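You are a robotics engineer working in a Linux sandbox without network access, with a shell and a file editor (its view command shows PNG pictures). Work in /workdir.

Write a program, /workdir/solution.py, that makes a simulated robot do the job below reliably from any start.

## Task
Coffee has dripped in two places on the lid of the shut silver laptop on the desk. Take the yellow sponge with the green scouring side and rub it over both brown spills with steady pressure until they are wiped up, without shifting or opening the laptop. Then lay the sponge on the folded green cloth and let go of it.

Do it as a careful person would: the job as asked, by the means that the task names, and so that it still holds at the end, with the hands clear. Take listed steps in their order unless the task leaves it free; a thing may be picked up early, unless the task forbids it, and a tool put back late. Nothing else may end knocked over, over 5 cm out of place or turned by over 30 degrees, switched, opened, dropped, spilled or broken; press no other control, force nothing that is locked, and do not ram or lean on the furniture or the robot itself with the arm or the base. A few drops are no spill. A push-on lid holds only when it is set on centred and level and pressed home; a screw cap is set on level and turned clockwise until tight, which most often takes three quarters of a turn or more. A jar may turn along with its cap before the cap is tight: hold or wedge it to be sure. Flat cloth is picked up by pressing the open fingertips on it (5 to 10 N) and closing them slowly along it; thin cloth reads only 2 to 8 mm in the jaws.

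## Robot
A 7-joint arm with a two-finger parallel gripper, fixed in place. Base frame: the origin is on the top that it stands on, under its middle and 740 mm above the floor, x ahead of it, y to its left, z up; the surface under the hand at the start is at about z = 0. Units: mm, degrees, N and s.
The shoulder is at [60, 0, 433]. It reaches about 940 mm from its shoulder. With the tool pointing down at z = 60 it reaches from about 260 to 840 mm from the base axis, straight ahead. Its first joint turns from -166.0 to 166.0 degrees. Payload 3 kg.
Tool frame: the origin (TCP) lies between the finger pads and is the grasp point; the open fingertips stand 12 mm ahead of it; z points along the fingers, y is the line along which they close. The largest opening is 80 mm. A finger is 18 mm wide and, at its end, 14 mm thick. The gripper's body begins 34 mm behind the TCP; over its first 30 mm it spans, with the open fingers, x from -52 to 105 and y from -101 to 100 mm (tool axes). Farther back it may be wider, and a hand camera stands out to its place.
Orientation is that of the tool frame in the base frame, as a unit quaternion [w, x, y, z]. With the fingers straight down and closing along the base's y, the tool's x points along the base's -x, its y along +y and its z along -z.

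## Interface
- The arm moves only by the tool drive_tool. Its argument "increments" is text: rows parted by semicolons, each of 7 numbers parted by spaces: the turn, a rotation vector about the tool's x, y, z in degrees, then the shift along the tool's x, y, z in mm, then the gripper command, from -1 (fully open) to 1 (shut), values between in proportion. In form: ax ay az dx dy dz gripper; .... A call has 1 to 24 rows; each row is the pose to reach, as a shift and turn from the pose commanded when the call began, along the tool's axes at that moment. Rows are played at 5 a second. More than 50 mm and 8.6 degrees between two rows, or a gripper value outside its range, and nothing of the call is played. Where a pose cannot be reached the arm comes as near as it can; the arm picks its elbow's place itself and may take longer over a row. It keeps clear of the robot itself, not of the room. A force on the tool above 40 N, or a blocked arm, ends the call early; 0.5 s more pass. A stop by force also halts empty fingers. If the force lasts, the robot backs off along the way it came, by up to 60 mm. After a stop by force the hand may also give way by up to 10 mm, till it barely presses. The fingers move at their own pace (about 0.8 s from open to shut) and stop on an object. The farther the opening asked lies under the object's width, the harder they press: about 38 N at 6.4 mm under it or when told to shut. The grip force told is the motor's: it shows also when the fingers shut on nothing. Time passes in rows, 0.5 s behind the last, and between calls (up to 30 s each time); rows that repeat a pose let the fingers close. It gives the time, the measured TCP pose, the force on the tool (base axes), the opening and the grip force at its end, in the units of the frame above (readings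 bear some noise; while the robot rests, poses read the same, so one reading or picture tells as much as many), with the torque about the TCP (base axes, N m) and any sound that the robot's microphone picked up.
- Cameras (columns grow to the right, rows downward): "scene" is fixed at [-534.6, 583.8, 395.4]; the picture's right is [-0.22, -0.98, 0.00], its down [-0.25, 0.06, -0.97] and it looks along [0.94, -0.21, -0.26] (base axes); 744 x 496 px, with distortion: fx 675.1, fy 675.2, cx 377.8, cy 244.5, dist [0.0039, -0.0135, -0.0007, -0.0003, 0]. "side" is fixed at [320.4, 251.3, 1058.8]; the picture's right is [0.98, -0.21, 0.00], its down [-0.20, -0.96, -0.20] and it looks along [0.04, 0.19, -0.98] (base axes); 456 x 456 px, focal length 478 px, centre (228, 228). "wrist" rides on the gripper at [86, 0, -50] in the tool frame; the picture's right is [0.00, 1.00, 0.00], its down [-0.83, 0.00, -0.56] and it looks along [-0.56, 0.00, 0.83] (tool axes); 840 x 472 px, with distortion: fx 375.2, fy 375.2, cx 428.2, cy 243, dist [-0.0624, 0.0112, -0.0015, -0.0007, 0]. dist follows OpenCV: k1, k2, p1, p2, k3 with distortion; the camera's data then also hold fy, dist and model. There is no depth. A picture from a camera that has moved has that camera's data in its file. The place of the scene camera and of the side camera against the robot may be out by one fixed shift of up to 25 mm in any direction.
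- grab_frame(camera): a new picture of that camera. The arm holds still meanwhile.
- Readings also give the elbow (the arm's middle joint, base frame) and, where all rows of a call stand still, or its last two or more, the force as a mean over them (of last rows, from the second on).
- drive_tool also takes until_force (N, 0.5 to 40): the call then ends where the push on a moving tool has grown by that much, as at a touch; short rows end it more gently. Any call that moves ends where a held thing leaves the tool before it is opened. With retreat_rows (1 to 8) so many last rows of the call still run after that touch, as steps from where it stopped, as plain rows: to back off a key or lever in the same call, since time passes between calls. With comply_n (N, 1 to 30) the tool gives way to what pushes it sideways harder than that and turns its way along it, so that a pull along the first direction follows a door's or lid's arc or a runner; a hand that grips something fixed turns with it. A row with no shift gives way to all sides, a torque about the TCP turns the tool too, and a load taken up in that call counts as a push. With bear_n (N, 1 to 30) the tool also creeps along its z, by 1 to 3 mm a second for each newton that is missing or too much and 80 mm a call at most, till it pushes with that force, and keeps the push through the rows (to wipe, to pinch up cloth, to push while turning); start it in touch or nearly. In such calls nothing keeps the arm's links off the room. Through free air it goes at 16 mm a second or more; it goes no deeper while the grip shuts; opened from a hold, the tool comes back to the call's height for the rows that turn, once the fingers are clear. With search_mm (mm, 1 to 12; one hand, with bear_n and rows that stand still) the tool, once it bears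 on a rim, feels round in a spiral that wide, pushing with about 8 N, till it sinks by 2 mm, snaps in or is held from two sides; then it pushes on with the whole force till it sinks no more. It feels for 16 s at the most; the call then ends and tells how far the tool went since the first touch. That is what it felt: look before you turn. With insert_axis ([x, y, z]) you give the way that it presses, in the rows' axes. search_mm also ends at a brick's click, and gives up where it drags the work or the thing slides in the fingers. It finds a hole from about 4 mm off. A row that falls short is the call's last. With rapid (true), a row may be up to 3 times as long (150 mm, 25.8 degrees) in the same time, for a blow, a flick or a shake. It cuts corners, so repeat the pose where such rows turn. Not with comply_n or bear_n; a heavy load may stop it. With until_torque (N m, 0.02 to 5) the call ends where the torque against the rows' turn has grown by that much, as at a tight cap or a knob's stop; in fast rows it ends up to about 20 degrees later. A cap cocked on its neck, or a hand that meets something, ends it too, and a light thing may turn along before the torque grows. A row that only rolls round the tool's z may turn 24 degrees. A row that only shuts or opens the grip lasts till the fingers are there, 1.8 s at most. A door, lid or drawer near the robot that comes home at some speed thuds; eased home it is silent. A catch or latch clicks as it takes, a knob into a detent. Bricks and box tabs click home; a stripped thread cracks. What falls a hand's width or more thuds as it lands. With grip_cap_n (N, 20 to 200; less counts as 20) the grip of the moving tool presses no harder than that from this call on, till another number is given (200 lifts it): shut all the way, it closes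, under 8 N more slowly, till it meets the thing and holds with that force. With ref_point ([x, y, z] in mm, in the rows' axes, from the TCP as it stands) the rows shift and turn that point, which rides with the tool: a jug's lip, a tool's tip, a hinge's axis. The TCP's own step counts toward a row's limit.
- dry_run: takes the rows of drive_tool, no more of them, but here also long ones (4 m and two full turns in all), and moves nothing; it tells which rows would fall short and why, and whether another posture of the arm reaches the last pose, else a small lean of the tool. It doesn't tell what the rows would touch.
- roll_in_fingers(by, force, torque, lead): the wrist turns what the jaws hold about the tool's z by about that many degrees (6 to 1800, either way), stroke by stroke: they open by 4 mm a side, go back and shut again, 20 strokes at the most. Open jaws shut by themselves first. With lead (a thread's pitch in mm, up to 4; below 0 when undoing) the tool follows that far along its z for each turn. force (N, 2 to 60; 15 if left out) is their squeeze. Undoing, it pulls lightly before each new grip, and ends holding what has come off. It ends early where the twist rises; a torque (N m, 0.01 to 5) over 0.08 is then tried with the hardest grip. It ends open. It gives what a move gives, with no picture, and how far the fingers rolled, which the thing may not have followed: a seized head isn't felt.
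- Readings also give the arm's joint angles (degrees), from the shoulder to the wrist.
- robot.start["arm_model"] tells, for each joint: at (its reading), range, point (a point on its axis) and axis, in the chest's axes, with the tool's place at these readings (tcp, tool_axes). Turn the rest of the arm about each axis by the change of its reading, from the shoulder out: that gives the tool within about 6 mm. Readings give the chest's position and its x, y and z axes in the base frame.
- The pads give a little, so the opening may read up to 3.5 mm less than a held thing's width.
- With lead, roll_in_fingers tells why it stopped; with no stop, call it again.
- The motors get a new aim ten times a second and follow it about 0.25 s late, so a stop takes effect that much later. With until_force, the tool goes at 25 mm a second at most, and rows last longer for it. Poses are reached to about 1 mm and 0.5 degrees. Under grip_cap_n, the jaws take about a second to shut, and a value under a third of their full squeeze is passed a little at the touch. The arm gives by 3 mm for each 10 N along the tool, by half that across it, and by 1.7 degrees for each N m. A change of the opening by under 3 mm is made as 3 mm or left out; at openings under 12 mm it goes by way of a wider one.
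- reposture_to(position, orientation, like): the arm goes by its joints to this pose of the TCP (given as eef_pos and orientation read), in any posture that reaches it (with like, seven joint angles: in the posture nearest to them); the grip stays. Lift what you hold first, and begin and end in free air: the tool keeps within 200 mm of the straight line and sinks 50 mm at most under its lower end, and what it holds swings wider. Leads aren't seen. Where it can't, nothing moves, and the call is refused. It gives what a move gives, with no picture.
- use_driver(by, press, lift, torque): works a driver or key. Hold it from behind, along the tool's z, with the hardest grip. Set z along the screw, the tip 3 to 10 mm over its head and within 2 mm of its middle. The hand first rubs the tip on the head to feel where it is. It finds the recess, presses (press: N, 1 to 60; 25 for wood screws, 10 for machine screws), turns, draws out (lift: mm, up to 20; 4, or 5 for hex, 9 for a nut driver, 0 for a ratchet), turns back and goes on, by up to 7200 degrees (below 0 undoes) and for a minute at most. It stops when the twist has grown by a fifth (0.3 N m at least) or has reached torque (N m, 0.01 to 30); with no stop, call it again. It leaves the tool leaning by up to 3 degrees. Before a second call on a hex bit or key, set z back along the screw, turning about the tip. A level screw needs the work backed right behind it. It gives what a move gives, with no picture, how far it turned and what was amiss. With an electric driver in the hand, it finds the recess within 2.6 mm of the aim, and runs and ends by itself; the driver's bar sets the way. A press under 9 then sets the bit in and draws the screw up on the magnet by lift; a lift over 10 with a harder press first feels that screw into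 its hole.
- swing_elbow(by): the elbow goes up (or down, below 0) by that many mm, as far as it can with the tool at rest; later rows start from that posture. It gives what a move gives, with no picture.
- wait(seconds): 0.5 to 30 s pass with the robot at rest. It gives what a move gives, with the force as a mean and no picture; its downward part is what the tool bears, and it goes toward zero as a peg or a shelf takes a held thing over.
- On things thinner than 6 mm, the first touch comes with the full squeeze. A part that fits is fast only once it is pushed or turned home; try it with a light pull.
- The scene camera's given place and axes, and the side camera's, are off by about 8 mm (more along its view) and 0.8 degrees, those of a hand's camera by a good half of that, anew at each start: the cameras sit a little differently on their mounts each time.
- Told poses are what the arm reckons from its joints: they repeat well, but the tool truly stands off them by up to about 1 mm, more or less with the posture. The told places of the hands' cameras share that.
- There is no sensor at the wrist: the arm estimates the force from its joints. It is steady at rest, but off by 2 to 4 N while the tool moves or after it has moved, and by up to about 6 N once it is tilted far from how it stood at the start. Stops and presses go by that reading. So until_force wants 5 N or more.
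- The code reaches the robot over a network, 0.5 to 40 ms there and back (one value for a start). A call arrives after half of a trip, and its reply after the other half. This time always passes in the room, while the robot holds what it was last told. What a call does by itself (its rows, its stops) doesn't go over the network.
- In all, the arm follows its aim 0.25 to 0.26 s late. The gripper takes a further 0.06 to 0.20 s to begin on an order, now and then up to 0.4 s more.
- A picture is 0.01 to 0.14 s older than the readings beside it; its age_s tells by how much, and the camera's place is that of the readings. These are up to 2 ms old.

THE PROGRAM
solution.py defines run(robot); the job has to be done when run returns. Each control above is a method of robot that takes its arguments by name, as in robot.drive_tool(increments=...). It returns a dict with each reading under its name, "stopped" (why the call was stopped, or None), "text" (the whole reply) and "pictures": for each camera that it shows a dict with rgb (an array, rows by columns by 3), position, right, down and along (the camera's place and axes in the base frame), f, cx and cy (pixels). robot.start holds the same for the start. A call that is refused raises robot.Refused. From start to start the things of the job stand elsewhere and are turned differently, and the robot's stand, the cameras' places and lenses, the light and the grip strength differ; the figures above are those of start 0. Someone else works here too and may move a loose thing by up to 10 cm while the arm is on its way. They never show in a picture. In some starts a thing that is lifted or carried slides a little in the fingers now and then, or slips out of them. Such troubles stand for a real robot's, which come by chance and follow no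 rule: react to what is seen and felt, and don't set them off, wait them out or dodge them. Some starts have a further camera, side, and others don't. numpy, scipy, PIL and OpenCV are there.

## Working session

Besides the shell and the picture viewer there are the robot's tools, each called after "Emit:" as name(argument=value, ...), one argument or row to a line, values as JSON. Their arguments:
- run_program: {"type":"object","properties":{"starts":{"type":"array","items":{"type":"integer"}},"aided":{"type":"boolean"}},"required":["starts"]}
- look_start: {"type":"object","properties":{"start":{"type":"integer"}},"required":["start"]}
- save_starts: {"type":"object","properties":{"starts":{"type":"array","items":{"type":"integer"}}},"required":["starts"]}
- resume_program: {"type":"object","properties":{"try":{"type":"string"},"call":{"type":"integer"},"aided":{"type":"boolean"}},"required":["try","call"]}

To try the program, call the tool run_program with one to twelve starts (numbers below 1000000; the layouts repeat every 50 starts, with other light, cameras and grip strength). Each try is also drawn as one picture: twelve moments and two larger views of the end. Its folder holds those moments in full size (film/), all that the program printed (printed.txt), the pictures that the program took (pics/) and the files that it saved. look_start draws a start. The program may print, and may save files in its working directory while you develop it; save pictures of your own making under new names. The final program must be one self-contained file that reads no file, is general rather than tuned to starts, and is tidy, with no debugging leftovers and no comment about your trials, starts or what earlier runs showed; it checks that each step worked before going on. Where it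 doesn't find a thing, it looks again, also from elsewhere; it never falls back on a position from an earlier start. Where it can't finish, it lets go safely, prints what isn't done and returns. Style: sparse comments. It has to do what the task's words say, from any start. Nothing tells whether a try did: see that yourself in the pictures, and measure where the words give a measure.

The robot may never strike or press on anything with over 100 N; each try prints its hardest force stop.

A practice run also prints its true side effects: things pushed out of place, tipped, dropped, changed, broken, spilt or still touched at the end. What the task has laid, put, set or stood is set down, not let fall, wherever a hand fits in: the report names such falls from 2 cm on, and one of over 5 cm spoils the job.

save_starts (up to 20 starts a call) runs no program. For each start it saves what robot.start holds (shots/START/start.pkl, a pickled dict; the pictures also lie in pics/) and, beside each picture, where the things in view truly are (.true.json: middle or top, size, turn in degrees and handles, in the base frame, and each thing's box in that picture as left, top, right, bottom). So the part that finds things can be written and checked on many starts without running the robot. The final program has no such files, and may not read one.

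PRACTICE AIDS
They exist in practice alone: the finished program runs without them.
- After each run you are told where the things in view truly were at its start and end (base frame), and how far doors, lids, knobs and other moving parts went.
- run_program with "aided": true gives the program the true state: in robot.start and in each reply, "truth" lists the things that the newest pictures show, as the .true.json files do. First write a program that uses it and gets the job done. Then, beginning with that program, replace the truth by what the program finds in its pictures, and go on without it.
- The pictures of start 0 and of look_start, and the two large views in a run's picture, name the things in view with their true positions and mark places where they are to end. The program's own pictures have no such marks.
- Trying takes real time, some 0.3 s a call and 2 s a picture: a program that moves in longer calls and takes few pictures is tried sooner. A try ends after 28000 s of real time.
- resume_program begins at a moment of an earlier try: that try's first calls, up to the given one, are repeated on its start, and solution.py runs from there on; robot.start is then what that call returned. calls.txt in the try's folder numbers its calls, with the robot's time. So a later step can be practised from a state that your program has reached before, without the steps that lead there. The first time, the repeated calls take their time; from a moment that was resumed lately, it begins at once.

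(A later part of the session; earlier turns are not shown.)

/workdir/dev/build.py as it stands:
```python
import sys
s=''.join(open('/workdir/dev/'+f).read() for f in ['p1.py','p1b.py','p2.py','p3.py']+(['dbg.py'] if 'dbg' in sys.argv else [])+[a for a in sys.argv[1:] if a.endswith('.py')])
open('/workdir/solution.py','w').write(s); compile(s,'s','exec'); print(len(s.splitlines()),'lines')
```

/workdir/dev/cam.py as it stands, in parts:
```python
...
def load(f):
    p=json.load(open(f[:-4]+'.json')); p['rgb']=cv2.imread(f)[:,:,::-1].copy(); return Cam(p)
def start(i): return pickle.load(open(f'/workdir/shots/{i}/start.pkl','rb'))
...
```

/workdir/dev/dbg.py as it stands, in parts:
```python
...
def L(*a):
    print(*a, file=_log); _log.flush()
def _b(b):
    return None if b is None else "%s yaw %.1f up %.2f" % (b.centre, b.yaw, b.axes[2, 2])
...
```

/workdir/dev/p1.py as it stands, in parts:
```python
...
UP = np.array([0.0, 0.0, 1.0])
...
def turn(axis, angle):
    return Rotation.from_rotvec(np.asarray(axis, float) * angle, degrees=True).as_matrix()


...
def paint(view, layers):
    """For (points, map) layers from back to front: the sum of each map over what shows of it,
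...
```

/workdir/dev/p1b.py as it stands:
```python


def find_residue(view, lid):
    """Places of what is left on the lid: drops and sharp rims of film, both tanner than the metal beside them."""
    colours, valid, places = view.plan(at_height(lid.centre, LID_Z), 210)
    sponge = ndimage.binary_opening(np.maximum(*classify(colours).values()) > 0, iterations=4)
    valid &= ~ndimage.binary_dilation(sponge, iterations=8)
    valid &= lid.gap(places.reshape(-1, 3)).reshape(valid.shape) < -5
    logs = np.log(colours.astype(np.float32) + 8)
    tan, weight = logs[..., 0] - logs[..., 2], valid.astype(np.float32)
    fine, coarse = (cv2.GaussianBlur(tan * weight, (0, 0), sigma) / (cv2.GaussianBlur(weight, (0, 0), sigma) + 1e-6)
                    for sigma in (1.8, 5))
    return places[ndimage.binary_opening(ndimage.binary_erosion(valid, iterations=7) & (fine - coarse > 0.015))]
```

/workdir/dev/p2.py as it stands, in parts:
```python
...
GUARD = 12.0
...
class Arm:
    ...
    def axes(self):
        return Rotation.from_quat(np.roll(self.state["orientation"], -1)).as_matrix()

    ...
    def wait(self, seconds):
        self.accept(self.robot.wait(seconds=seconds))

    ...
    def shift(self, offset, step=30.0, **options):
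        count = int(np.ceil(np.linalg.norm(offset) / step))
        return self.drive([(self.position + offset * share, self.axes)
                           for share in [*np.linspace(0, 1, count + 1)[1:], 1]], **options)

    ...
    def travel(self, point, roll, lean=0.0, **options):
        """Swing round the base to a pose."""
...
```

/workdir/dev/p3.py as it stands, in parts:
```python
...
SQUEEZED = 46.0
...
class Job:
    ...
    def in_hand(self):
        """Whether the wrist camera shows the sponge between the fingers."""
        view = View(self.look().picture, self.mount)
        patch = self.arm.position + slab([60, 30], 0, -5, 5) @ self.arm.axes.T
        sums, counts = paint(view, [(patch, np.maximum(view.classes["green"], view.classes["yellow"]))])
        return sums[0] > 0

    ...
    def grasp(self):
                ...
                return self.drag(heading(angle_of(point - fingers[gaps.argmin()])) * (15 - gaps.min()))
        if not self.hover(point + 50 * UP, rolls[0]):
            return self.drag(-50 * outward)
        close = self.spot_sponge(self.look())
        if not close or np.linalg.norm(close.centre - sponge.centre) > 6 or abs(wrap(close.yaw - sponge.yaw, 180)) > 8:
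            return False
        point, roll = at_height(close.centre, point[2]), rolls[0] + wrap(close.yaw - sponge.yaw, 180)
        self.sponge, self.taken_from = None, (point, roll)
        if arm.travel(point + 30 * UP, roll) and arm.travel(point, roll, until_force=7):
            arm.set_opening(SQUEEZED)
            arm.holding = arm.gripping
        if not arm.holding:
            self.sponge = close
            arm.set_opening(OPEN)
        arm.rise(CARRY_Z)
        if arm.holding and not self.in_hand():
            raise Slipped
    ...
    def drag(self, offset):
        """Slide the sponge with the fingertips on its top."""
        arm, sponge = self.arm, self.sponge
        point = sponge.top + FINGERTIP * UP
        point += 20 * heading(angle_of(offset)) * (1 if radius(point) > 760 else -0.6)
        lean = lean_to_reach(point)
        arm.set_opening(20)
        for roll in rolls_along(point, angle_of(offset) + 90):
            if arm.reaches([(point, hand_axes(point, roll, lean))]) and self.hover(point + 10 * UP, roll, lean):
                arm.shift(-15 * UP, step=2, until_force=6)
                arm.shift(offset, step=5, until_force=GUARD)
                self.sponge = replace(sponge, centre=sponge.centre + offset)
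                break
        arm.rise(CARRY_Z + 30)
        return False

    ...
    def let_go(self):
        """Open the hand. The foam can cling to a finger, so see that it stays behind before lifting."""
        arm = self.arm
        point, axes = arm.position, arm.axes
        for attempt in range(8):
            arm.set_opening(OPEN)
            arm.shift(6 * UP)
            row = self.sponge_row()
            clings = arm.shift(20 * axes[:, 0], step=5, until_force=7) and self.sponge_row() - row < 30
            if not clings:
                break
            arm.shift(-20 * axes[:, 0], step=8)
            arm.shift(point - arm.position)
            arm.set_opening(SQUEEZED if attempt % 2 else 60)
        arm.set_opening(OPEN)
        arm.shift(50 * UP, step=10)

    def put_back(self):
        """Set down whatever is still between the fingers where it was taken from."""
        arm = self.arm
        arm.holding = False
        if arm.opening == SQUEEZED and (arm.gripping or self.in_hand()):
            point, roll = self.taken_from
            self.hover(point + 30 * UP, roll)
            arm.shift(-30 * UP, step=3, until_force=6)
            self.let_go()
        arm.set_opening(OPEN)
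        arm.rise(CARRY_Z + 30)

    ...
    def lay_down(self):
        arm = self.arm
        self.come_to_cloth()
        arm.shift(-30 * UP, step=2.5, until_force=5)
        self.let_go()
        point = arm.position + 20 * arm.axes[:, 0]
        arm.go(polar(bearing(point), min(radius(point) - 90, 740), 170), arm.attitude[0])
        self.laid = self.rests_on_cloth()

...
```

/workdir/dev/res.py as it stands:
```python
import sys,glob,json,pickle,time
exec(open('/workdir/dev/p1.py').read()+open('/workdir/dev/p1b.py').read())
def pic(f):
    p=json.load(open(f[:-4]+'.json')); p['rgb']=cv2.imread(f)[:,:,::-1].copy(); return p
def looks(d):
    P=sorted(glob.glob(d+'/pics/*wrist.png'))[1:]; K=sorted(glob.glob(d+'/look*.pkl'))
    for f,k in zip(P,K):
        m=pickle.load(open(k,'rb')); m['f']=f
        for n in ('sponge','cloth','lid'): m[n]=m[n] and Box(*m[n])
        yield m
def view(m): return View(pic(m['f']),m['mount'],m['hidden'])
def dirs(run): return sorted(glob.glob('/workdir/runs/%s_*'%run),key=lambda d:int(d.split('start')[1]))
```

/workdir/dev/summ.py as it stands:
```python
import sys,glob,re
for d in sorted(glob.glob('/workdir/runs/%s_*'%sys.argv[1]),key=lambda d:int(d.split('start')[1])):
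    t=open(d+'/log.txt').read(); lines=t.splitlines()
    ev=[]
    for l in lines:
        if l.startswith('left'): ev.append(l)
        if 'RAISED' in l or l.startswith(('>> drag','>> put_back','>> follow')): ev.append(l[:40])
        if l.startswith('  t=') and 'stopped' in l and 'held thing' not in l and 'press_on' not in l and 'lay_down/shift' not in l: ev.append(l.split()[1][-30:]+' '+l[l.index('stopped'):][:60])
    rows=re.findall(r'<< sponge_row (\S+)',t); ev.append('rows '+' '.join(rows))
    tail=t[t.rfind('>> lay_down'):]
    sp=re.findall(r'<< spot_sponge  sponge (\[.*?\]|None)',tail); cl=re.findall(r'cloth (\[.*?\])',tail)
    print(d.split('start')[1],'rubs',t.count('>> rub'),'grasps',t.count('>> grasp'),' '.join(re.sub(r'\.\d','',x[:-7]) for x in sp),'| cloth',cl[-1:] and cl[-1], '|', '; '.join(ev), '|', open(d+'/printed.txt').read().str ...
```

```bash
cd /workdir/runs && for s in 51 52 62 87; do echo == $s; awk '/>> lay_down/{f=1} f' 021_start$s/log.txt | grep -v LOOK | cut -c1-230 | head -14; done; grep -h "stopped" 0{15,16,17,18,19,20,21}_start*/log.txt | grep -v "held thing" | grep "^  t=" | awk '{print $2}' | sed 's/.*do\///' | sort | uniq -c
```

```text
== 51
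>> lay_down
  t=158.0 do/lay_down/come_to_cloth/go/travel [369.4, 366.1, 124.4] F [0.4, -0.3, 0.1] w 46.6 4.6 q [ 59  26  -7 139  11  16  82]  
  t=169.6 do/lay_down/come_to_cloth/go/travel [543.8, 572.7, 126.3] F [0.4, -0.1, 0.0] w 46.6 4.3 q [55 60 -8 70  8 50 86]  
  t=174.3 do/lay_down/come_to_cloth/go/travel [601.4, 634.7, 84.0] F [-3.2, 3.0, 0.7] w 46.6 5.1 q [53 77 -6 53 10 28 86]  
  t=176.2 do/lay_down/shift [601.0, 634.4, 75.2] F [-2.0, 2.9, 0.4] w 46.6 4.9 q [53 79 -6 51 10 28 86] stopped in row 5: the force on the tool changed by as much as was asked; the commanded pose now lies on the row's line, as far
    TEXT clock: 176.2 | eef_pos: [601.0, 634.4, 75.2] | orientation: [0.064, 0.341, 0.92, 0.182] | ft_force: [-2.0, 2.9, 0.4] | moment: [-0.31, -0.28, -0.26] | width: 46.6 | grasp_force: 4.9 | joint angles: [53.0, 78.7, -6.0, 51.0
>> let_go
  t=177.8 do/lay_down/let_go/set_opening [601.1, 634.5, 75.2] F [-1.9, 2.9, 0.6] w 79.7 0.0 q [53 79 -6 51 10 28 86]  
  t=178.7 do/lay_down/let_go/shift [601.1, 634.0, 81.1] F [-0.9, 3.4, 0.4] w 79.7 0.0 q [53 77 -6 53 10 28 86]  
>> sponge_row
<< sponge_row 148 sponge None cloth [610.9 647.2   9.5] yaw 46.3 up 1.00
  t=180.3 do/lay_down/let_go/shift [585.7, 647.0, 80.8] F [-0.4, 3.5, 1.9] w 79.7 0.1 q [55 78 -7 52 10 28 87]  
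>> sponge_row
<< sponge_row 203 sponge None cloth [610.9 647.2   9.5] yaw 46.3 up 1.00
== 52
>> lay_down
  t=153.3 do/lay_down/come_to_cloth/go/travel [362.5, 372.0, 125.4] F [1.0, 0.3, 0.0] w 45.9 4.7 q [ 54  26  -2 139   4  15  88]  
  t=158.5 do/lay_down/come_to_cloth/go/travel [432.8, 459.1, 124.6] F [0.0, -0.9, 2.3] w 45.9 5.7 q [ 54  37  -2 116   3  27  88]  
  t=164.4 do/lay_down/come_to_cloth/go/travel [502.5, 545.6, 70.1] F [1.2, 1.0, -1.4] w 45.9 4.7 q [53 59 -2 83  3 39 88]  
  t=167.7 do/lay_down/shift [503.2, 546.4, 47.3] F [0.4, 1.0, 0.7] w 46.1 5.2 q [53 62 -2 80  3 38 88] stopped in row 12: the force on the tool changed by as much as was asked; the commanded pose now lies on the row's line, as far
    TEXT clock: 167.7 | eef_pos: [503.2, 546.4, 47.3] | orientation: [-0.004, 0.331, 0.943, -0.003] | ft_force: [0.4, 1.0, 0.7] | moment: [0.0, 0.02, -0.09] | width: 46.1 | grasp_force: 5.2 | joint angles: [52.6, 61.9, -2.0, 80.5,
>> let_go
  t=169.2 do/lay_down/let_go/set_opening [502.9, 546.0, 46.9] F [2.1, 0.1, 0.5] w 80.0 0.1 q [53 62 -2 81  3 38 88]  
  t=170.2 do/lay_down/let_go/shift [503.0, 545.0, 52.2] F [1.5, 1.2, 0.1] w 80.0 0.2 q [53 61 -2 81  3 38 88]  
>> sponge_row
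<< sponge_row 203 sponge None cloth [502.9 545.7   9.5] yaw 40.6 up 1.00
  t=171.7 do/lay_down/let_go/shift [487.7, 558.5, 52.1] F [0.0, -0.2, -0.9] w 80.0 0.1 q [54 61 -2 81  3 38 89]  
>> sponge_row
<< sponge_row 272 sponge None cloth [502.9 545.7   9.5] yaw 40.6 up 1.00
== 62
>> lay_down
  t=151.3 do/lay_down/come_to_cloth/go/travel [334.1, 395.0, 125.8] F [0.0, -0.6, 0.8] w 46.6 4.7 q [ 79  28 -19 137  30  18  68]  
  t=152.7 do/lay_down/come_to_cloth/go [333.4, 394.5, 125.6] F [-0.1, -0.1, -0.2] w 46.6 4.8 q [ 56  26   0 139   0  15  90]  
  t=158.0 do/lay_down/come_to_cloth/go/travel [399.5, 487.5, 124.2] F [-1.5, -2.3, -0.2] w 46.6 5.3 q [ 56  37   0 115   1  27  89]  
  t=163.7 do/lay_down/come_to_cloth/go/travel [457.7, 574.1, 71.4] F [-1.4, -2.3, 1.0] w 46.6 4.9 q [56 58  0 85  1 37 90]  
  t=167.2 do/lay_down/shift [458.0, 574.8, 46.2] F [0.9, -0.3, 2.9] w 46.8 5.3 q [56 61  0 83  1 36 90] stopped in row 13: the force on the tool changed by as much as was asked; the commanded pose now lies on the row's line, as fa
    TEXT clock: 167.2 | eef_pos: [458.0, 574.8, 46.2] | orientation: [0.0, 0.298, 0.955, 0.003] | ft_force: [0.9, -0.3, 2.9] | moment: [-0.06, 0.23, 0.02] | width: 46.8 | grasp_force: 5.3 | joint angles: [55.8, 61.1, -0.5, 82.7, 0
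>> let_go
  t=168.7 do/lay_down/let_go/set_opening [457.5, 575.0, 45.0] F [1.4, -0.6, 1.1] w 79.8 0.0 q [56 61  0 83  1 36 90]  
  t=169.7 do/lay_down/let_go/shift [457.8, 575.0, 51.5] F [-0.5, 0.4, 0.5] w 79.8 0.1 q [56 60 -1 83  1 36 90]  
>> sponge_row
<< sponge_row 198 sponge None cloth [455.6 577.7   9.5] yaw 17.5 up 1.00
  t=171.3 do/lay_down/let_go/shift [441.4, 585.9, 51.4] F [0.1, -1.1, 0.2] w 79.8 0.0 q [57 60 -1 83  1 36 91]  
>> sponge_row
== 87
>> lay_down
  t=156.4 do/lay_down/come_to_cloth/go/travel [342.7, 388.4, 125.8] F [0.6, -0.8, 2.0] w 46.1 4.8 q [ 62  26  -6 139  10  16  82]  
  t=162.0 do/lay_down/come_to_cloth/go/travel [414.4, 486.4, 124.9] F [-0.3, -1.3, 0.0] w 46.1 5.0 q [ 61  38  -7 114   9  28  84]  
  t=167.7 do/lay_down/come_to_cloth/go/travel [477.6, 572.3, 71.2] F [-1.2, -0.8, 1.5] w 46.1 4.7 q [59 60 -6 82  8 39 86]  
  t=171.3 do/lay_down/shift [478.0, 572.9, 43.8] F [-2.0, -1.1, 4.5] w 46.3 5.7 q [59 63 -6 79  9 38 86]  
>> let_go
  t=173.3 do/lay_down/let_go/set_opening [478.1, 573.0, 44.0] F [-0.7, -0.1, -0.6] w 79.9 0.2 q [59 63 -6 79  9 38 86]  
  t=174.2 do/lay_down/let_go/shift [477.5, 572.2, 47.3] F [-0.7, -0.6, -0.8] w 79.9 0.1 q [59 63 -6 79  9 38 86]  
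>> sponge_row
<< sponge_row 188 sponge None cloth [476.2 572.3   9.5] yaw 18.1 up 1.00
  t=175.8 do/lay_down/let_go/shift [461.5, 583.3, 47.1] F [0.9, -1.7, -0.8] w 79.9 0.2 q [60 63 -6 79  8 38 87]  
>> sponge_row
<< sponge_row 256 sponge None cloth [476.2 572.3   9.5] yaw 18.1 up 1.00
  t=177.5 do/lay_down/let_go/shift [461.7, 584.0, 97.3] F [-0.2, 0.7, -0.5] w 79.9 0.0 q [61 56 -6 84  8 41 87]  
      7 lay_down/shift
      1 pick_up/grasp/drag/shift
```

```bash
cd /workdir/dev && python3 - <<'E'
s=open('p3.py').read()
s=s.replace("arm.shift(-30 * UP, step=2.5, until_force=5)","arm.shift(-30 * UP, step=2.5, until_force=GUARD)")
s=s.replace("arm.shift(-30 * UP, step=3, until_force=6)","arm.shift(-30 * UP, step=2.5, until_force=GUARD)")
s=s.replace("arm.shift(-15 * UP, step=2, until_force=6)","arm.shift(-15 * UP, step=2, until_force=GUARD)")
s=s.replace("arm.travel(point, roll, until_force=7)","arm.travel(point, roll, until_force=9)")
s=s.replace("step=5, until_force=7) and","step=5, until_force=GUARD) and")
s=s.replace("sums, counts = paint(view, [(patch","sums, _ = paint(view, [(patch")
open('p3.py','w').write(s)
E
grep -n until_force p3.py; ls /workdir/shots | tr '\n' ' '; cat x2.py; python3 - <<'E'
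import pickle,glob
for s in range(40):
    try: d=pickle.load(open(f'/workdir/shots/{s}/start.pkl','rb')); print(s,d['eef_pos'],list(d['pictures']))
    except Exception as e: print(s,'-')
E
```

```text
114:            arm.go(polar(bearing(point), np.clip(radius(point), 330, 740), z), roll, until_force=GUARD)
115:        return arm.travel(point, roll, lean, until_force=GUARD)
152:        if arm.travel(point + 30 * UP, roll) and arm.travel(point, roll, until_force=9):
172:                arm.shift(-15 * UP, step=2, until_force=GUARD)
173:                arm.shift(offset, step=5, until_force=GUARD)
193:            clings = arm.shift(20 * axes[:, 0], step=5, until_force=GUARD) and self.sponge_row() - row < 30
209:            arm.shift(-30 * UP, step=2.5, until_force=GUARD)
239:        arm.shift(-22 * UP, step=4, until_force=10)
296:            arm.go(polar(bearing(centre), min(radius(centre) - 110, 750), 125), roll, until_force=GUARD)
305:            arm.go(at_height(point, z + 30), roll, lean, until_force=GUARD)
314:        arm.shift(-30 * UP, step=2.5, until_force=GUARD)
0 1 10 11 12 13 14 15 16 17 18 19 2 20 21 22 23 24 25 26 27 28 29 3 30 31 32 33 34 35 36 37 38 39 4 5 6 7 8 9 def tr(robot, arm, tag):
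    r = robot.grab_frame(camera="wrist")
    t = r["truth"]
    t = t if isinstance(t, list) else t.get("things", t)
    b = bearing(arm.position); o = heading(b)
    for x in (t if isinstance(t, list) else t.get("wrist", [])):
        if x["name"].startswith("sponge"):
            c = np.array(x["centre"]); L("TR", tag, "tcp r %.0f z %.0f" % (radius(arm.position), arm.position[2]), "w", arm.state["width"], "sponge r %.0f z %.0f top %.0f" % (radius(c), c[2], x["top_z"]), arm.state["ft_force"])
def spot(robot):
    v = View(robot.grab_frame(camera="wrist")["pictures"]["wrist"])
    labels, _ = ndimage.label(v.classes["yellow"] > 0)
    k = np.bincount(labels[labels > 0]).argmax()
    return v.locate(ndimage.center_of_mass(labels == k)[::-1], 33)
def run(robot):
    arm = Arm(robot)
    p, R = arm.position, arm.axes
    def none(): pass
    def half(): arm.set_opening(60); arm.set_opening(OPEN)
    def full(): arm.set_opening(46); arm.set_opening(OPEN)
    def slow(): 
        arm.set_opening(46)
        for w in range(50, 82, 5): arm.set_opening(w)
    for name in ORDER:
        locals()[name]()
        arm.shift(6 * UP, step=6); a = spot(robot); arm.shift(20 * R[:, 0], step=8); b = spot(robot); tr(robot, arm, "%s moved %.1f" % (name, (b - a) @ R[:, 0]))
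        if (b - a) @ R[:, 0] < 10: break
        arm.drive([(p + 6 * UP + 10 * R[:, 0], R), (p + 6 * UP, R), (p, R), (p, R)])
    arm.shift(16 * UP, step=8); tr(robot, arm, "end")
ORDER = ["none", "half", "full", "slow", "full"]
0 [185.4, 393.9, 245.3] ['scene', 'wrist', 'side']
1 [48.5, 524.2, 267.2] ['scene', 'wrist', 'side']
2 [484.9, 6.7, 268.6] ['scene', 'wrist', 'side']
3 [229.6, 425.4, 240.7] ['scene', 'wrist', 'side']
4 [176.9, 372.1, 278.7] ['scene', 'wrist', 'side']
5 [436.1, 163.1, 278.8] ['scene', 'wrist', 'side']
6 [70.5, 417.7, 253.0] ['scene', 'wrist', 'side']
7 [485.2, -11.9, 242.9] ['scene', 'wrist', 'side']
8 [333.4, 338.9, 286.8] ['scene', 'wrist', 'side']
9 [381.4, 264.5, 284.1] ['scene', 'wrist', 'side']
10 [466.5, 133.2, 290.7] ['scene', 'wrist', 'side']
11 [456.0, 166.2, 281.8] ['scene', 'wrist', 'side']
12 [476.8, 293.2, 277.0] ['scene', 'wrist', 'side']
13 [468.5, 187.4, 270.2] ['scene', 'wrist', 'side']
14 [47.1, 515.2, 234.9] ['scene', 'wrist', 'side']
15 [407.8, 327.0, 265.9] ['scene', 'wrist', 'side']
16 [393.9, 286.1, 286.8] ['scene', 'wrist', 'side']
17 [110.9, 511.1, 286.1] ['scene', 'wrist', 'side']
18 [339.5, 300.3, 295.5] ['scene', 'wrist', 'side']
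19 [147.7, 409.6, 231.9] ['scene', 'wrist', 'side']
20 [218.0, 508.0, 243.7] ['scene', 'wrist', 'side']
21 [497.0, 200.8, 284.6] ['scene', 'wrist', 'side']
22 [49.7, 420.2, 293.2] ['scene', 'wrist', 'side']
23 [25.5, 405.4, 282.1] ['scene', 'wrist', 'side']
24 [412.5, 371.2, 281.7] ['scene', 'wrist', 'side']
25 [243.7, 366.0, 292.0] ['scene', 'wrist', 'side']
26 [291.0, 335.8, 306.7] ['scene', 'wrist', 'side']
27 [477.4, 124.8, 264.3] ['scene', 'wrist', 'side']
28 [80.1, 434.9, 257.9] ['scene', 'wrist', 'side']
29 [123.2, 470.6, 290.4] ['scene', 'wrist', 'side']
30 [339.1, 263.9, 270.4] ['scene', 'wrist', 'side']
31 [207.5, 445.9, 221.9] ['scene', 'wrist', 'side']
32 [506.8, 237.0, 247.5] ['scene', 'wrist', 'side']
33 [481.3, 285.3, 272.1] ['scene', 'wrist', 'side']
34 [172.9, 377.1, 315.0] ['scene', 'wrist', 'side']
35 [24.0, 464.8, 220.6] ['scene', 'wrist', 'side']
36 [471.6, -111.5, 261.0] ['scene', 'wrist', 'side']
37 [431.6, 319.8, 225.8] ['scene', 'wrist', 'side']
38 [2.4, 482.3, 249.1] ['scene', 'wrist', 'side']
39 [76.2, 547.7, 269.6] ['scene', 'wrist', 'side']
```

```bash
cd /workdir/dev && cat > x3.py <<'E'
_FAULT = {218.0: "lid", 497.0: "lid", 25.5: "rub", 412.5: "rub", 243.7: "way", 80.1: "way", 123.2: "first", 339.1: "first",
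          506.8: "laptop", 481.3: "laptop", 172.9: "high", 24.0: "off"}
_st = {"kind": None, "done": False}
def _drop(job, lift=0):
    _st["done"] = True
    L("FAULT", _st["kind"])
    r = job.robot
    r.drive_tool(increments=";".join(["0 0 0 0 0 0 -1"] * 4))
    r.drive_tool(increments="0 0 0 0 0 0 -0.5;0 0 0 0 0 0 -0.5;0 0 0 0 0 0 -1;0 0 0 0 0 0 -1" if not lift else "0 0 0 0 0 -20 -1;0 0 0 0 0 -40 -1;0 0 0 0 0 -40 -1")
    job.arm.state = r.drive_tool(increments=";".join(["0 0 0 0 0 0 -0.15"] * 4))
_rub = Job.rub
def _rub2(self, *a):
    _rub(self, *a)
    if _st["kind"] == "lid" and not _st["done"] and any(s.rubs == 1 for s in self.spills): _drop(self)
Job.rub = _rub2
_press = Job.press_on_lid
def _press2(self):
    _press(self)
    if _st["kind"] == "rub" and not _st["done"] and any(s.rubs == 1 for s in self.spills):
        _drop(self, 40); self.arm.wait(0.5)
Job.press_on_lid = _press2
_look2 = Job.look
def _look3(self):
    who = _sys._getframe(1).f_code.co_name
    if not _st["done"] and (_st["kind"], who) in (("way", "come_to_cloth"), ("first", "view_of")): _drop(self)
    return _look2(self)
Job.look = _look3
_survey = Job.survey
def _survey2(self):
    _st["kind"] = _FAULT.get(self.robot.start["eef_pos"][0]); L("KIND", _st["kind"])
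    _survey(self)
    if _st["kind"] == "laptop":
        d, R = np.array([45.0, -50, 0]), turn(UP, 12); c = self.lid.centre
        L("TRUE", _b(self.lid), [s.place for s in self.spills])
        for s in self.spills: s.place = c + d + R @ (s.place - c)
        self.lid = replace(self.lid, centre=c + d, axes=R @ self.lid.axes)
Job.survey = _survey2
_fl = Job.follow_laptop
def _fl2(self):
    _fl(self); L("FOLLOWED", _b(self.lid), [s.place for s in self.spills])
Job.follow_laptop = _fl2
_so = Arm.set_opening
def _so2(self, opening):
    if opening == SQUEEZED and not _st["done"] and _st["kind"] in ("high", "off"):
        _st["done"] = True; L("FAULT", _st["kind"])
        self.shift(9 * UP if _st["kind"] == "high" else 22 * self.axes[:, 0])
    _so(self, opening)
Arm.set_opening = _so2
E
python3 build.py dbg x3.py
```

```text
1028 lines
```

Emit:
run_program(
  starts=[20,21,23,24,25,28,29,30,32,33,34,35],
  aided=true,
)

```text
start 20: the program ran to its end; ended at 213 s after 140 calls; force stops 0; side effects: none; picture: runs/022_start20/film.png
truly, at the start (base frame, mm): sponge middle [279.0, 442.0, 16.0]; folded cleaning cloth middle [485.0, 615.0, 10.0], turned 134.0 degrees; laptop lid middle [383.0, 268.0, 24.0], turned to -0.0 degrees (shut 0.0, open 125.0); laptop middle [383.0, 267.0, 8.0], turned -135.0 degrees
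truly, at the end (base frame, mm): sponge middle [482.0, 611.0, 36.0]; folded cleaning cloth middle [485.0, 615.0, 10.0], turned 134.0 degrees; laptop lid middle [383.0, 268.0, 24.0], turned to -0.0 degrees (shut 0.0, open 125.0); laptop middle [383.0, 267.0, 8.0], turned -135.0 degrees; computer mouse middle [197.0, 103.0, 17.0], turned -53.0 degrees; document envelope middle [754.0, 479.0, 222.0], turned -134.0 degrees; document envelope middle [753.0, 483.0, 155.0], turned -136.0 degrees; report middle [761.0, 474.0, 197.0], turned -133.0 degrees; magazine middle [761.0, 473.0, 215.0], turned -134.0 degrees; stuffed envelope middle [764.0, 474.0, 227.0], turned -138.0 degrees; time book middle [761.0, 474.0, 135.0], turned -133.0 degrees; stuffed envelope middle [763.0, 489.0, 161.0], turned -132.0 degrees; magazine middle [756.0, 468.0, 97.0], turned -133.0 degrees
truly, parts that move: laptop lid turns from 0 (shut) to 125 (open) degrees: -0 at the start, -0 to -0 on the way, -0 at the end

start 21: the program ran to its end; ended at 216 s after 142 calls; force stops 0; side effects: none; picture: runs/022_start21/film.png
truly, at the start (base frame, mm): sponge middle [242.0, 366.0, 16.0]; folded cleaning cloth middle [579.0, 639.0, 10.0], turned -117.0 degrees; laptop lid middle [383.0, 197.0, 24.0], turned to -0.0 degrees (shut 0.0, open 125.0); desk window left crank middle [635.0, -48.0, 365.0], turned to 0.0 degrees (shut 0.0, open 1440.0); laptop middle [383.0, 197.0, 8.0], turned -135.0 degrees; agenda middle [756.0, 399.0, 207.0], turned -134.0 degrees; document envelope middle [754.0, 408.0, 222.0], turned -134.0 degrees; magazine middle [761.0, 402.0, 215.0], turned -134.0 degrees; stuffed envelope middle [764.0, 403.0, 227.0], turned -138.0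 degrees; report middle [761.0, 403.0, 197.0], turned -133.0 degrees; document envelope middle [753.0, 412.0, 155.0], turned -136.0 degrees; stuffed envelope middle [763.0, 418.0, 161.0], turned -132.0 degrees; time book middle [761.0, 403.0, 135.0], turned -133.0 degrees; report middle [770.0, 410.0, 145.0], turned -133.0 degrees; magazine middle [756.0, 398.0, 97.0], turned -133.0 degrees; stuffed envelope middle [760.0, 412.0, 103.0], turned -136.0 degrees
truly, at the end (base frame, mm): sponge middle [578.0, 635.0, 36.0]; folded cleaning cloth middle [579.0, 638.0, 10.0], turned -117.0 degrees; laptop lid middle [383.0, 197.0, 24.0], turned to -0.0 degrees (shut 0.0, open 125.0); laptop middle [383.0, 197.0, 8.0], turned -135.0 degrees; document envelope middle [754.0, 408.0, 222.0], turned -134.0 degrees; document envelope middle [753.0, 412.0, 155.0], turned -136.0 degrees; agenda middle [756.0, 399.0, 207.0], turned -134.0 degrees; report middle [761.0, 403.0, 197.0], turned -133.0 degrees; magazine middle [761.0, 402.0, 215.0], turned -134.0 degrees; stuffed envelope middle [763.0, 418.0, 161.0], turned -132.0 degrees; stuffed envelope middle [764.0, 403.0, 227.0], turned -138.0 degrees; time book middle [761.0, 403.0, 135.0], turned -133.0 degrees; magazine middle [756.0, 398.0, 97.0], turned -133.0 degrees; stuffed envelope middle [760.0, 412.0, 103.0], turned -136.0 degrees; diary middle [757.0, 410.0, 88.0], turned -135.0 degrees; report middle [770.0, 410.0, 145.0], turned -133.0 degrees
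truly, parts that move: laptop lid turns from 0 (shut) to 125 (open) degrees: -0 at the start, -0 to -0 on the way, -0 at the end; desk window left crank turns from 0 (shut) to 1440 (open) degrees: 0 at the start, 0 to 0 on the way, 0 at the end

start 23: the program ran to its end; ended at 247 s after 158 calls; force stops 0; side effects: none; picture: runs/022_start23/film.png
truly, at the start (base frame, mm): sponge middle [266.0, 455.0, 16.0]; folded cleaning cloth middle [506.0, 627.0, 10.0], turned -100.0 degrees; computer mouse middle [197.0, 103.0, 17.0], turned -53.0 degrees
truly, at the end (base frame, mm): sponge middle [508.0, 626.0, 36.0]; folded cleaning cloth middle [506.0, 627.0, 10.0], turned -100.0 degrees; laptop lid middle [382.0, 268.0, 24.0], turned to -0.0 degrees (shut 0.0, open 125.0); laptop middle [383.0, 267.0, 8.0], turned -135.0 degrees; computer mouse middle [197.0, 103.0, 17.0], turned -53.0 degrees; document envelope middle [753.0, 479.0, 222.0], turned -134.0 degrees; agenda middle [756.0, 470.0, 207.0], turned -134.0 degrees; document envelope middle [753.0, 483.0, 155.0], turned -136.0 degrees; report middle [761.0, 474.0, 197.0], turned -133.0 degrees; magazine middle [761.0, 473.0, 215.0], turned -134.0 degrees; stuffed envelope middle [764.0, 474.0, 227.0], turned -138.0 degrees; time book middle [761.0, 474.0, 135.0], turned -133.0 degrees; stuffed envelope middle [763.0, 489.0, 161.0], turned -132.0 degrees; magazine middle [755.0, 469.0, 97.0], turned -133.0 degrees; stuffed envelope middle [760.0, 483.0, 103.0], turned -136.0 degrees; diary middle [757.0, 481.0, 88.0], turned -135.0 degrees
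truly, parts that move: laptop lid turns from 0 (shut) to 125 (open) degrees: -0 at the start, -0 to -0 on the way, -0 at the end; desk window left crank turns from 0 (shut) to 1440 (open) degrees: 0 at the start, 0 to 0 on the way, 0 at the end

start 24: the program ran to its end; ended at 237 s after 156 calls; force stops 0; side effects: none; picture: runs/022_start24/film.png
truly, at the start (base frame, mm): sponge middle [301.0, 475.0, 16.0]; folded cleaning cloth middle [506.0, 637.0, 10.0], turned 33.0 degrees; laptop lid middle [383.0, 268.0, 24.0], turned to -0.0 degrees (shut 0.0, open 125.0); laptop middle [383.0, 267.0, 8.0], turned -135.0 degrees; document envelope middle [754.0, 479.0, 222.0], turned -134.0 degrees; agenda middle [756.0, 470.0, 207.0], turned -134.0 degrees; magazine middle [761.0, 473.0, 215.0], turned -134.0 degrees; stuffed envelope middle [764.0, 474.0, 227.0], turned -138.0 degrees; report middle [761.0, 474.0, 197.0], turned -133.0 degrees; document envelope middle [753.0, 483.0, 155.0], turned -136.0 degrees; stuffed envelope middle [763.0, 489.0, 161.0], turned -132.0 degrees; time book middle [761.0, 474.0, 135.0], turned -133.0 degrees; report middle [770.0, 481.0, 145.0], turned -133.0 degrees; magazine middle [756.0, 468.0, 97.0], turned -133.0 degrees; stuffed envelope middle [760.0, 482.0, 103.0], turned -136.0 degrees; diary middle [757.0, 480.0, 88.0], turned -135.0 degrees
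truly, at the end (base frame, mm): sponge middle [508.0, 642.0, 36.0]; folded cleaning cloth middle [506.0, 637.0, 10.0], turned 33.0 degrees; laptop lid middle [383.0, 268.0, 24.0], turned to -0.0 degrees (shut 0.0, open 125.0); laptop middle [383.0, 267.0, 8.0], turned -135.0 degrees; computer mouse middle [197.0, 103.0, 17.0], turned -53.0 degrees; document envelope middle [754.0, 479.0, 222.0], turned -134.0 degrees; agenda middle [756.0, 470.0, 207.0], turned -134.0 degrees; document envelope middle [753.0, 483.0, 155.0], turned -136.0 degrees; report middle [761.0, 474.0, 197.0], turned -133.0 degrees; magazine middle [761.0, 473.0, 215.0], turned -134.0 degrees; stuffed envelope middle [764.0, 474.0, 227.0], turned -138.0 degrees; time book middle [761.0, 474.0, 135.0], turned -133.0 degrees; stuffed envelope middle [763.0, 489.0, 161.0], turned -132.0 degrees; magazine middle [756.0, 468.0, 97.0], turned -133.0 degrees; stuffed envelope middle [760.0, 482.0, 103.0], turned -136.0 degrees; diary middle [757.0, 480.0, 88.0], turned -135.0 degrees
truly, parts that move: laptop lid turns from 0 (shut) to 125 (open) degrees: -0 at the start, -0 to -0 on the way, -0 at the end

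start 25: the program ran to its end; ended at 214 s after 132 calls; force stops 0; side effects: sponge was dropped, not set down; sponge was let fall 7 cm into its place; picture: runs/022_start25/film.png
truly, at the start (base frame, mm): sponge middle [298.0, 426.0, 16.0]; folded cleaning cloth middle [505.0, 562.0, 10.0], turned 69.0 degrees; laptop lid middle [418.0, 233.0, 24.0], turned to -0.0 degrees (shut 0.0, open 125.0); laptop middle [419.0, 232.0, 8.0], turned -135.0 degrees; computer mouse middle [233.0, 67.0, 17.0], turned -53.0 degrees
truly, at the end (base frame, mm): sponge middle [428.0, 475.0, 39.0]; folded cleaning cloth middle [505.0, 562.0, 10.0], turned 69.0 degrees
truly, parts that move: laptop lid turns from 0 (shut) to 125 (open) degrees: -0 at the start, -0 to -0 on the way, -0 at the end; desk window left crank turns from 0 (shut) to 1440 (open) degrees: 0 at the start, 0 to 0 on the way, 0 at the end
Stopped: the sponge was not found.
Not done: the sponge is not on the cloth.

start 28: the program ran to its end; ended at 334 s after 231 calls; force stops 0; side effects: none; picture: runs/022_start28/film.png
truly, at the start (base frame, mm): sponge middle [342.0, 447.0, 16.0]; folded cleaning cloth middle [544.0, 599.0, 10.0], turned 31.0 degrees
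truly, at the end (base frame, mm): sponge middle [546.0, 602.0, 36.0]; folded cleaning cloth middle [544.0, 599.0, 10.0], turned 31.0 degrees; laptop lid middle [418.0, 233.0, 24.0], turned to -0.0 degrees (shut 0.0, open 125.0); laptop middle [419.0, 232.0, 8.0], turned -135.0 degrees; computer mouse middle [233.0, 67.0, 17.0], turned -53.0 degrees; document envelope middle [789.0, 443.0, 222.0], turned -134.0 degrees; agenda middle [791.0, 435.0, 207.0], turned -134.0 degrees; document envelope middle [788.0, 448.0, 155.0], turned -136.0 degrees; report middle [796.0, 438.0, 197.0], turned -133.0 degrees; magazine middle [796.0, 437.0, 215.0], turned -134.0 degrees; stuffed envelope middle [800.0, 439.0, 227.0], turned -138.0 degrees; time book middle [796.0, 439.0, 135.0], turned -133.0 degrees; magazine middle [791.0, 433.0, 97.0], turned -133.0 degrees
truly, parts that move: laptop lid turns from 0 (shut) to 125 (open) degrees: -0 at the start, -0 to -0 on the way, -0 at the end; desk window left crank turns from 0 (shut) to 1440 (open) degrees: 0 at the start, 0 to 0 on the way, 0 at the end

start 29: the program ran to its end; ended at 254 s after 151 calls; force stops 0; side effects: none; picture: runs/022_start29/film.png
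truly, at the start (base frame, mm): sponge middle [356.0, 477.0, 16.0]; folded cleaning cloth middle [598.0, 656.0, 10.0], turned 134.0 degrees
truly, at the end (base frame, mm): sponge middle [596.0, 656.0, 37.0]; folded cleaning cloth middle [598.0, 656.0, 10.0], turned 134.0 degrees; laptop lid middle [418.0, 233.0, 24.0], turned to -0.0 degrees (shut 0.0, open 125.0); laptop middle [419.0, 232.0, 8.0], turned -135.0 degrees; computer mouse middle [233.0, 67.0, 17.0], turned -53.0 degrees; document envelope middle [789.0, 443.0, 222.0], turned -134.0 degrees; agenda middle [791.0, 435.0, 207.0], turned -134.0 degrees; document envelope middle [788.0, 448.0, 155.0], turned -136.0 degrees; report middle [796.0, 438.0, 197.0], turned -133.0 degrees; magazine middle [796.0, 437.0, 215.0], turned -134.0 degrees; stuffed envelope middle [800.0, 439.0, 227.0], turned -138.0 degrees; time book middle [796.0, 439.0, 135.0], turned -133.0 degrees; stuffed envelope middle [798.0, 453.0, 161.0], turned -132.0 degrees; magazine middle [791.0, 433.0, 97.0], turned -133.0 degrees; stuffed envelope middle [795.0, 447.0, 103.0], turned -136.0 degrees; diary middle [792.0, 445.0, 88.0], turned -135.0 degrees
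truly, parts that move: laptop lid turns from 0 (shut) to 125 (open) degrees: -0 at the start, -0 to -0 on the way, -0 at the end; desk window left crank turns from 0 (shut) to 1440 (open) degrees: 0 at the start, 0 to 0 on the way, 0 at the end

start 30: the program ran to its end; ended at 237 s after 152 calls; force stops 0; side effects: none; picture: runs/022_start30/film.png
truly, at the start (base frame, mm): sponge middle [337.0, 468.0, 16.0]; folded cleaning cloth middle [520.0, 550.0, 10.0], turned 134.0 degrees; laptop lid middle [418.0, 233.0, 24.0], turned to -0.0 degrees (shut 0.0, open 125.0); laptop middle [419.0, 232.0, 8.0], turned -135.0 degrees; computer mouse middle [233.0, 67.0, 17.0], turned -53.0 degrees; pencil middle [434.0, -84.0, 82.0], turned -90.0 degrees; ballpoint pen middle [417.0, -93.0, 78.0], turned -30.0 degrees; ballpoint pen middle [452.0, -91.0, 78.0], turned -150.0 degrees; ballpoint pen middle [418.0, -114.0, 78.0], turned 30.0 degrees; ballpoint pen middle [453.0, -111.0, 78.0], turned 150.0 degrees; pencil middle [436.0, -121.0, 82.0], turned 90.0 degrees; desk window left crank middle [670.0, -12.0, 365.0], turned to 0.0 degrees (shut 0.0, open 1440.0); pen mug middle [423.0, -114.0, 52.0], turned -45.0 degrees
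truly, at the end (base frame, mm): sponge middle [518.0, 549.0, 36.0]; folded cleaning cloth middle [520.0, 550.0, 10.0], turned 134.0 degrees; laptop lid middle [418.0, 233.0, 24.0], turned to -0.0 degrees (shut 0.0, open 125.0); laptop middle [419.0, 232.0, 8.0], turned -135.0 degrees; computer mouse middle [233.0, 67.0, 17.0], turned -53.0 degrees; document envelope middle [789.0, 444.0, 222.0], turned -134.0 degrees; agenda middle [791.0, 435.0, 207.0], turned -134.0 degrees; document envelope middle [788.0, 448.0, 155.0], turned -136.0 degrees; report middle [796.0, 439.0, 197.0], turned -133.0 degrees; magazine middle [796.0, 438.0, 215.0], turned -134.0 degrees; stuffed envelope middle [800.0, 439.0, 227.0], turned -138.0 degrees; time book middle [796.0, 439.0, 135.0], turned -133.0 degrees; stuffed envelope middle [798.0, 454.0, 161.0], turned -132.0 degrees; magazine middle [791.0, 433.0, 97.0], turned -133.0 degrees; stuffed envelope middle [795.0, 447.0, 103.0], turned -136.0 degrees; diary middle [792.0, 445.0, 88.0], turned -135.0 degrees
truly, parts that move: laptop lid turns from 0 (shut) to 125 (open) degrees: -0 at the start, -0 to -0 on the way, -0 at the end; desk window left crank turns from 0 (shut) to 1440 (open) degrees: 0 at the start, 0 to 0 on the way, 0 at the end

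start 32: the program ran to its end; ended at 207 s after 126 calls; force stops 0; side effects: none; picture: runs/022_start32/film.png
truly, at the start (base frame, mm): sponge middle [240.0, 371.0, 16.0]; folded cleaning cloth middle [540.0, 573.0, 10.0], turned 158.0 degrees; laptop lid middle [382.0, 197.0, 24.0], turned to -0.0 degrees (shut 0.0, open 125.0); laptop middle [383.0, 197.0, 8.0], turned -135.0 degrees; agenda middle [756.0, 400.0, 207.0], turned -134.0 degrees; document envelope middle [753.0, 408.0, 222.0], turned -134.0 degrees; magazine middle [761.0, 402.0, 215.0], turned -134.0 degrees; stuffed envelope middle [764.0, 404.0, 227.0], turned -138.0 degrees; report middle [761.0, 403.0, 197.0], turned -133.0 degrees; document envelope middle [753.0, 413.0, 155.0], turned -136.0 degrees; time book middle [761.0, 404.0, 135.0], turned -133.0 degrees; stuffed envelope middle [763.0, 418.0, 161.0], turned -132.0 degrees; report middle [770.0, 410.0, 145.0], turned -133.0 degrees; magazine middle [755.0, 398.0, 97.0], turned -133.0 degrees; stuffed envelope middle [760.0, 412.0, 103.0], turned -136.0 degrees; diary middle [757.0, 410.0, 88.0], turned -135.0 degrees
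truly, at the end (base frame, mm): sponge middle [541.0, 568.0, 36.0]; folded cleaning cloth middle [540.0, 573.0, 10.0], turned 158.0 degrees; laptop lid middle [382.0, 197.0, 24.0], turned to -0.0 degrees (shut 0.0, open 125.0); laptop middle [383.0, 197.0, 8.0], turned -135.0 degrees; document envelope middle [753.0, 408.0, 222.0], turned -134.0 degrees; agenda middle [756.0, 400.0, 207.0], turned -134.0 degrees; document envelope middle [753.0, 413.0, 155.0], turned -136.0 degrees; report middle [761.0, 403.0, 197.0], turned -133.0 degrees; magazine middle [761.0, 402.0, 215.0], turned -134.0 degrees; stuffed envelope middle [763.0, 418.0, 161.0], turned -132.0 degrees; stuffed envelope middle [764.0, 404.0, 227.0], turned -138.0 degrees; time book middle [761.0, 404.0, 135.0], turned -133.0 degrees; magazine middle [755.0, 398.0, 97.0], turned -133.0 degrees; stuffed envelope middle [760.0, 412.0, 103.0], turned -136.0 degrees; diary middle [757.0, 410.0, 88.0], turned -135.0 degrees; report middle [770.0, 410.0, 145.0], turned -133.0 degrees
truly, parts that move: laptop lid turns from 0 (shut) to 125 (open) degrees: -0 at the start, -0 to -0 on the way, -0 at the end

start 33: the program ran to its end; ended at 207 s after 127 calls; force stops 0; side effects: none; picture: runs/022_start33/film.png
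truly, at the start (base frame, mm): sponge middle [316.0, 424.0, 16.0]; folded cleaning cloth middle [551.0, 614.0, 10.0], turned 154.0 degrees; laptop lid middle [418.0, 233.0, 24.0], turned to -0.0 degrees (shut 0.0, open 125.0); laptop middle [419.0, 232.0, 8.0], turned -135.0 degrees; document envelope middle [789.0, 444.0, 222.0], turned -134.0 degrees; agenda middle [791.0, 435.0, 207.0], turned -134.0 degrees; magazine middle [796.0, 438.0, 215.0], turned -134.0 degrees; stuffed envelope middle [800.0, 439.0, 227.0], turned -138.0 degrees; report middle [796.0, 439.0, 197.0], turned -133.0 degrees; desk window left crank middle [670.0, -12.0, 365.0], turned to 0.0 degrees (shut 0.0, open 1440.0); document envelope middle [788.0, 448.0, 155.0], turned -136.0 degrees; stuffed envelope middle [798.0, 454.0, 161.0], turned -132.0 degrees; time book middle [796.0, 439.0, 135.0], turned -133.0 degrees; report middle [805.0, 446.0, 145.0], turned -133.0 degrees; magazine middle [791.0, 433.0, 97.0], turned -133.0 degrees; stuffed envelope middle [795.0, 447.0, 103.0], turned -136.0 degrees
truly, at the end (base frame, mm): sponge middle [548.0, 606.0, 36.0]; folded cleaning cloth middle [551.0, 614.0, 10.0], turned 154.0 degrees; laptop lid middle [418.0, 233.0, 24.0], turned to -0.0 degrees (shut 0.0, open 125.0); laptop middle [419.0, 232.0, 8.0], turned -135.0 degrees; computer mouse middle [233.0, 67.0, 17.0], turned -53.0 degrees; document envelope middle [789.0, 444.0, 222.0], turned -134.0 degrees; agenda middle [791.0, 435.0, 207.0], turned -134.0 degrees; document envelope middle [788.0, 448.0, 155.0], turned -136.0 degrees; report middle [796.0, 439.0, 197.0], turned -133.0 degrees; magazine middle [796.0, 438.0, 215.0], turned -134.0 degrees; stuffed envelope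 middle [800.0, 439.0, 227.0], turned -138.0 degrees; time book middle [796.0, 439.0, 135.0], turned -133.0 degrees; stuffed envelope middle [798.0, 454.0, 161.0], turned -132.0 degrees
truly, parts that move: laptop lid turns from 0 (shut) to 125 (open) degrees: -0 at the start, -0 to -0 on the way, -0 at the end; desk window left crank turns from 0 (shut) to 1440 (open) degrees: 0 at the start, 0 to 0 on the way, 0 at the end

start 34: the program ran to its end; ended at 188 s after 117 calls; force stops 0; side effects: none; picture: runs/022_start34/film.png
truly, at the start (base frame, mm): sponge middle [358.0, 444.0, 16.0]; folded cleaning cloth middle [570.0, 601.0, 10.0], turned -130.0 degrees; laptop lid middle [418.0, 233.0, 24.0], turned to -0.0 degrees (shut 0.0, open 125.0); laptop middle [419.0, 232.0, 8.0], turned -135.0 degrees; computer mouse middle [233.0, 67.0, 17.0], turned -53.0 degrees
truly, at the end (base frame, mm): sponge middle [570.0, 603.0, 36.0]; folded cleaning cloth middle [570.0, 601.0, 10.0], turned -130.0 degrees; laptop lid middle [418.0, 233.0, 24.0], turned to -0.0 degrees (shut 0.0, open 125.0); laptop middle [419.0, 232.0, 8.0], turned -135.0 degrees; computer mouse middle [233.0, 67.0, 17.0], turned -53.0 degrees; document envelope middle [789.0, 444.0, 222.0], turned -134.0 degrees; agenda middle [791.0, 435.0, 207.0], turned -134.0 degrees; document envelope middle [788.0, 448.0, 155.0], turned -136.0 degrees; report middle [796.0, 439.0, 197.0], turned -133.0 degrees; magazine middle [796.0, 438.0, 215.0], turned -134.0 degrees; stuffed envelope middle [800.0, 439.0, 227.0], turned -138.0 degrees; time book middle [796.0, 439.0, 135.0], turned -133.0 degrees; stuffed envelope middle [798.0, 454.0, 161.0], turned -132.0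 degrees; magazine middle [791.0, 433.0, 97.0], turned -133.0 degrees; stuffed envelope middle [795.0, 447.0, 103.0], turned -136.0 degrees; diary middle [792.0, 445.0, 88.0], turned -135.0 degrees
truly, parts that move: laptop lid turns from 0 (shut) to 125 (open) degrees: -0 at the start, -0 to -0 on the way, -0 at the end

start 35: the program ran to its end; ended at 240 s after 155 calls; force stops 0; side effects: none; picture: runs/022_start35/film.png
truly, at the start (base frame, mm): sponge middle [271.0, 361.0, 16.0]; folded cleaning cloth middle [521.0, 582.0, 10.0], turned 122.0 degrees
truly, at the end (base frame, mm): sponge middle [542.0, 560.0, 37.0]; folded cleaning cloth middle [521.0, 582.0, 10.0], turned 122.0 degrees; laptop lid middle [418.0, 233.0, 24.0], turned to -0.0 degrees (shut 0.0, open 125.0); laptop middle [419.0, 232.0, 8.0], turned -135.0 degrees; computer mouse middle [233.0, 67.0, 17.0], turned -53.0 degrees; document envelope middle [789.0, 444.0, 222.0], turned -134.0 degrees; agenda middle [791.0, 435.0, 207.0], turned -134.0 degrees; document envelope middle [788.0, 448.0, 155.0], turned -136.0 degrees; report middle [796.0, 439.0, 197.0], turned -133.0 degrees; magazine middle [796.0, 438.0, 215.0], turned -134.0 degrees
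truly, parts that move: laptop lid turns from 0 (shut) to 125 (open) degrees: -0 at the start, -0 to -0 on the way, -0 at the end; desk window left crank turns from 0 (shut) to 1440 (open) degrees: 0 at the start, 0 to 0 on the way, 0 at the end
```

```bash
cd /workdir/dev && python3 summ.py 022 | cut -c1-420; python3 lids.py 022; grep -h "TRUE\|FOLLOWED" ../runs/022_start3[23]/log.txt
```

```text
20 rubs 9 grasps 2 [485.  610 [485 610 | cloth [483.9 611.5   9.5] | << rub RAISED Slipped ; >> put_back; rows 198 262 | 
21 rubs 9 grasps 2 [581. 634 [581.  634 | cloth [580.5 634.7   9.5] | << rub RAISED Slipped ; >> put_back; rows 166 228 | 
23 rubs 9 grasps 2 [512 626 [511 626.  | cloth [509.  625.6   9.5] | << rub RAISED Slipped ; >> put_back; rows nan nan 188 265 | 
24 rubs 9 grasps 2 [510 642 [510 642 | cloth [505.8 642.7   9.5] | << rub RAISED Slipped ; >> put_back; rows nan nan 171 248 | 
25 rubs 8 grasps 1      | cloth [498.7 540.8   9.5] | << lay_down RAISED Slipped ; >> put_back; >> put_back; rows nan nan | Stopped: the sponge was not found.
Not done: the sponge is not on the cloth.
28 rubs 8 grasps 3 [547 600 [548 600 | cloth [544.  601.1   9.5] | << lay_down RAISED Slipped ; >> put_back; >> drag [ -7.4 -11.4   0. ]; rows 406 429 406 429 405 428 405 428 406 429 404 428 406 430 404 429 189 254 | 
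29 rubs 8 grasps 2 [598 655 [598 655 | cloth [596.2 653.5   9.5] | >> follow_laptop; << follow_laptop RAISED Slipped ; >> put_back; >> follow_laptop; rows 154 218 | 
30 rubs 8 grasps 2 [522 548 [522 549 | cloth [518.5 547.5   9.5] | >> follow_laptop; << follow_laptop RAISED Slipped ; >> put_back; >> follow_laptop; rows 199 274 | 
32 rubs 8 grasps 1 [543 567 [543 567 | cloth [540.2 569.2   9.5] | >> follow_laptop; rows 209 276 | 
33 rubs 8 grasps 1 [549 606.  [549 606.  | cloth [549.9 609.2   9.5] | >> follow_laptop; rows 212 274 | 
34 rubs 8 grasps 1 [571 602 [572 603 | cloth [570.2 598.7   9.5] | rows 185 255 | 
35 rubs 11 grasps 1 [545 560 [545 560 | cloth [517.4 580.9   9.5] | left 49 [-34.  -38.8  -1. ]; left 110 [-35.8 -35.   -1. ]; left 5 [-41.7 -29.1  -1. ]; rows 273 333 | 
TRUE [384.8 195.5  14. ] yaw 44.9 up 1.00 [array([304.7, 163.1,  29. ]), array([417.6, 276.1,  29. ])]
FOLLOWED [381.3 199.8  14. ] yaw 44.4 up 1.00 [array([300.9, 168. ,  29. ]), array([414.7, 280.1,  29. ])]
TRUE [420.3 230.9  14. ] yaw 44.7 up 1.00 [array([451.8, 310.9,  29. ]), array([339.2, 198.2,  29. ])]
FOLLOWED [421.6 232.5  14. ] yaw 45.1 up 1.00 [array([452.6, 312.8,  29. ]), array([340.8, 199.2,  29. ])]Traceback (most recent call last):
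  File "/workdir/dev/lids.py", line 20, in <module>
    cv2.imwrite('m.png',np.vstack([np.hstack(ims[k:k+4]) for k in range(0,len(ims),4)]))
                        ~~~~~~~~~^^^^^^^^^^^^^^^^^^^^^^^^^^^^^^^^^^^^^^^^^^^^^^^^^^^^^^
    return _nx.concatenate(arrs, 0, dtype=dtype, casting=casting)
           ~~~~~~~~~~~~~~~^^^^^^^^^^^^^^^^^^^^^^^^^^^^^^^^^^^^^^^
ValueError: need at least one array to concatenate
```

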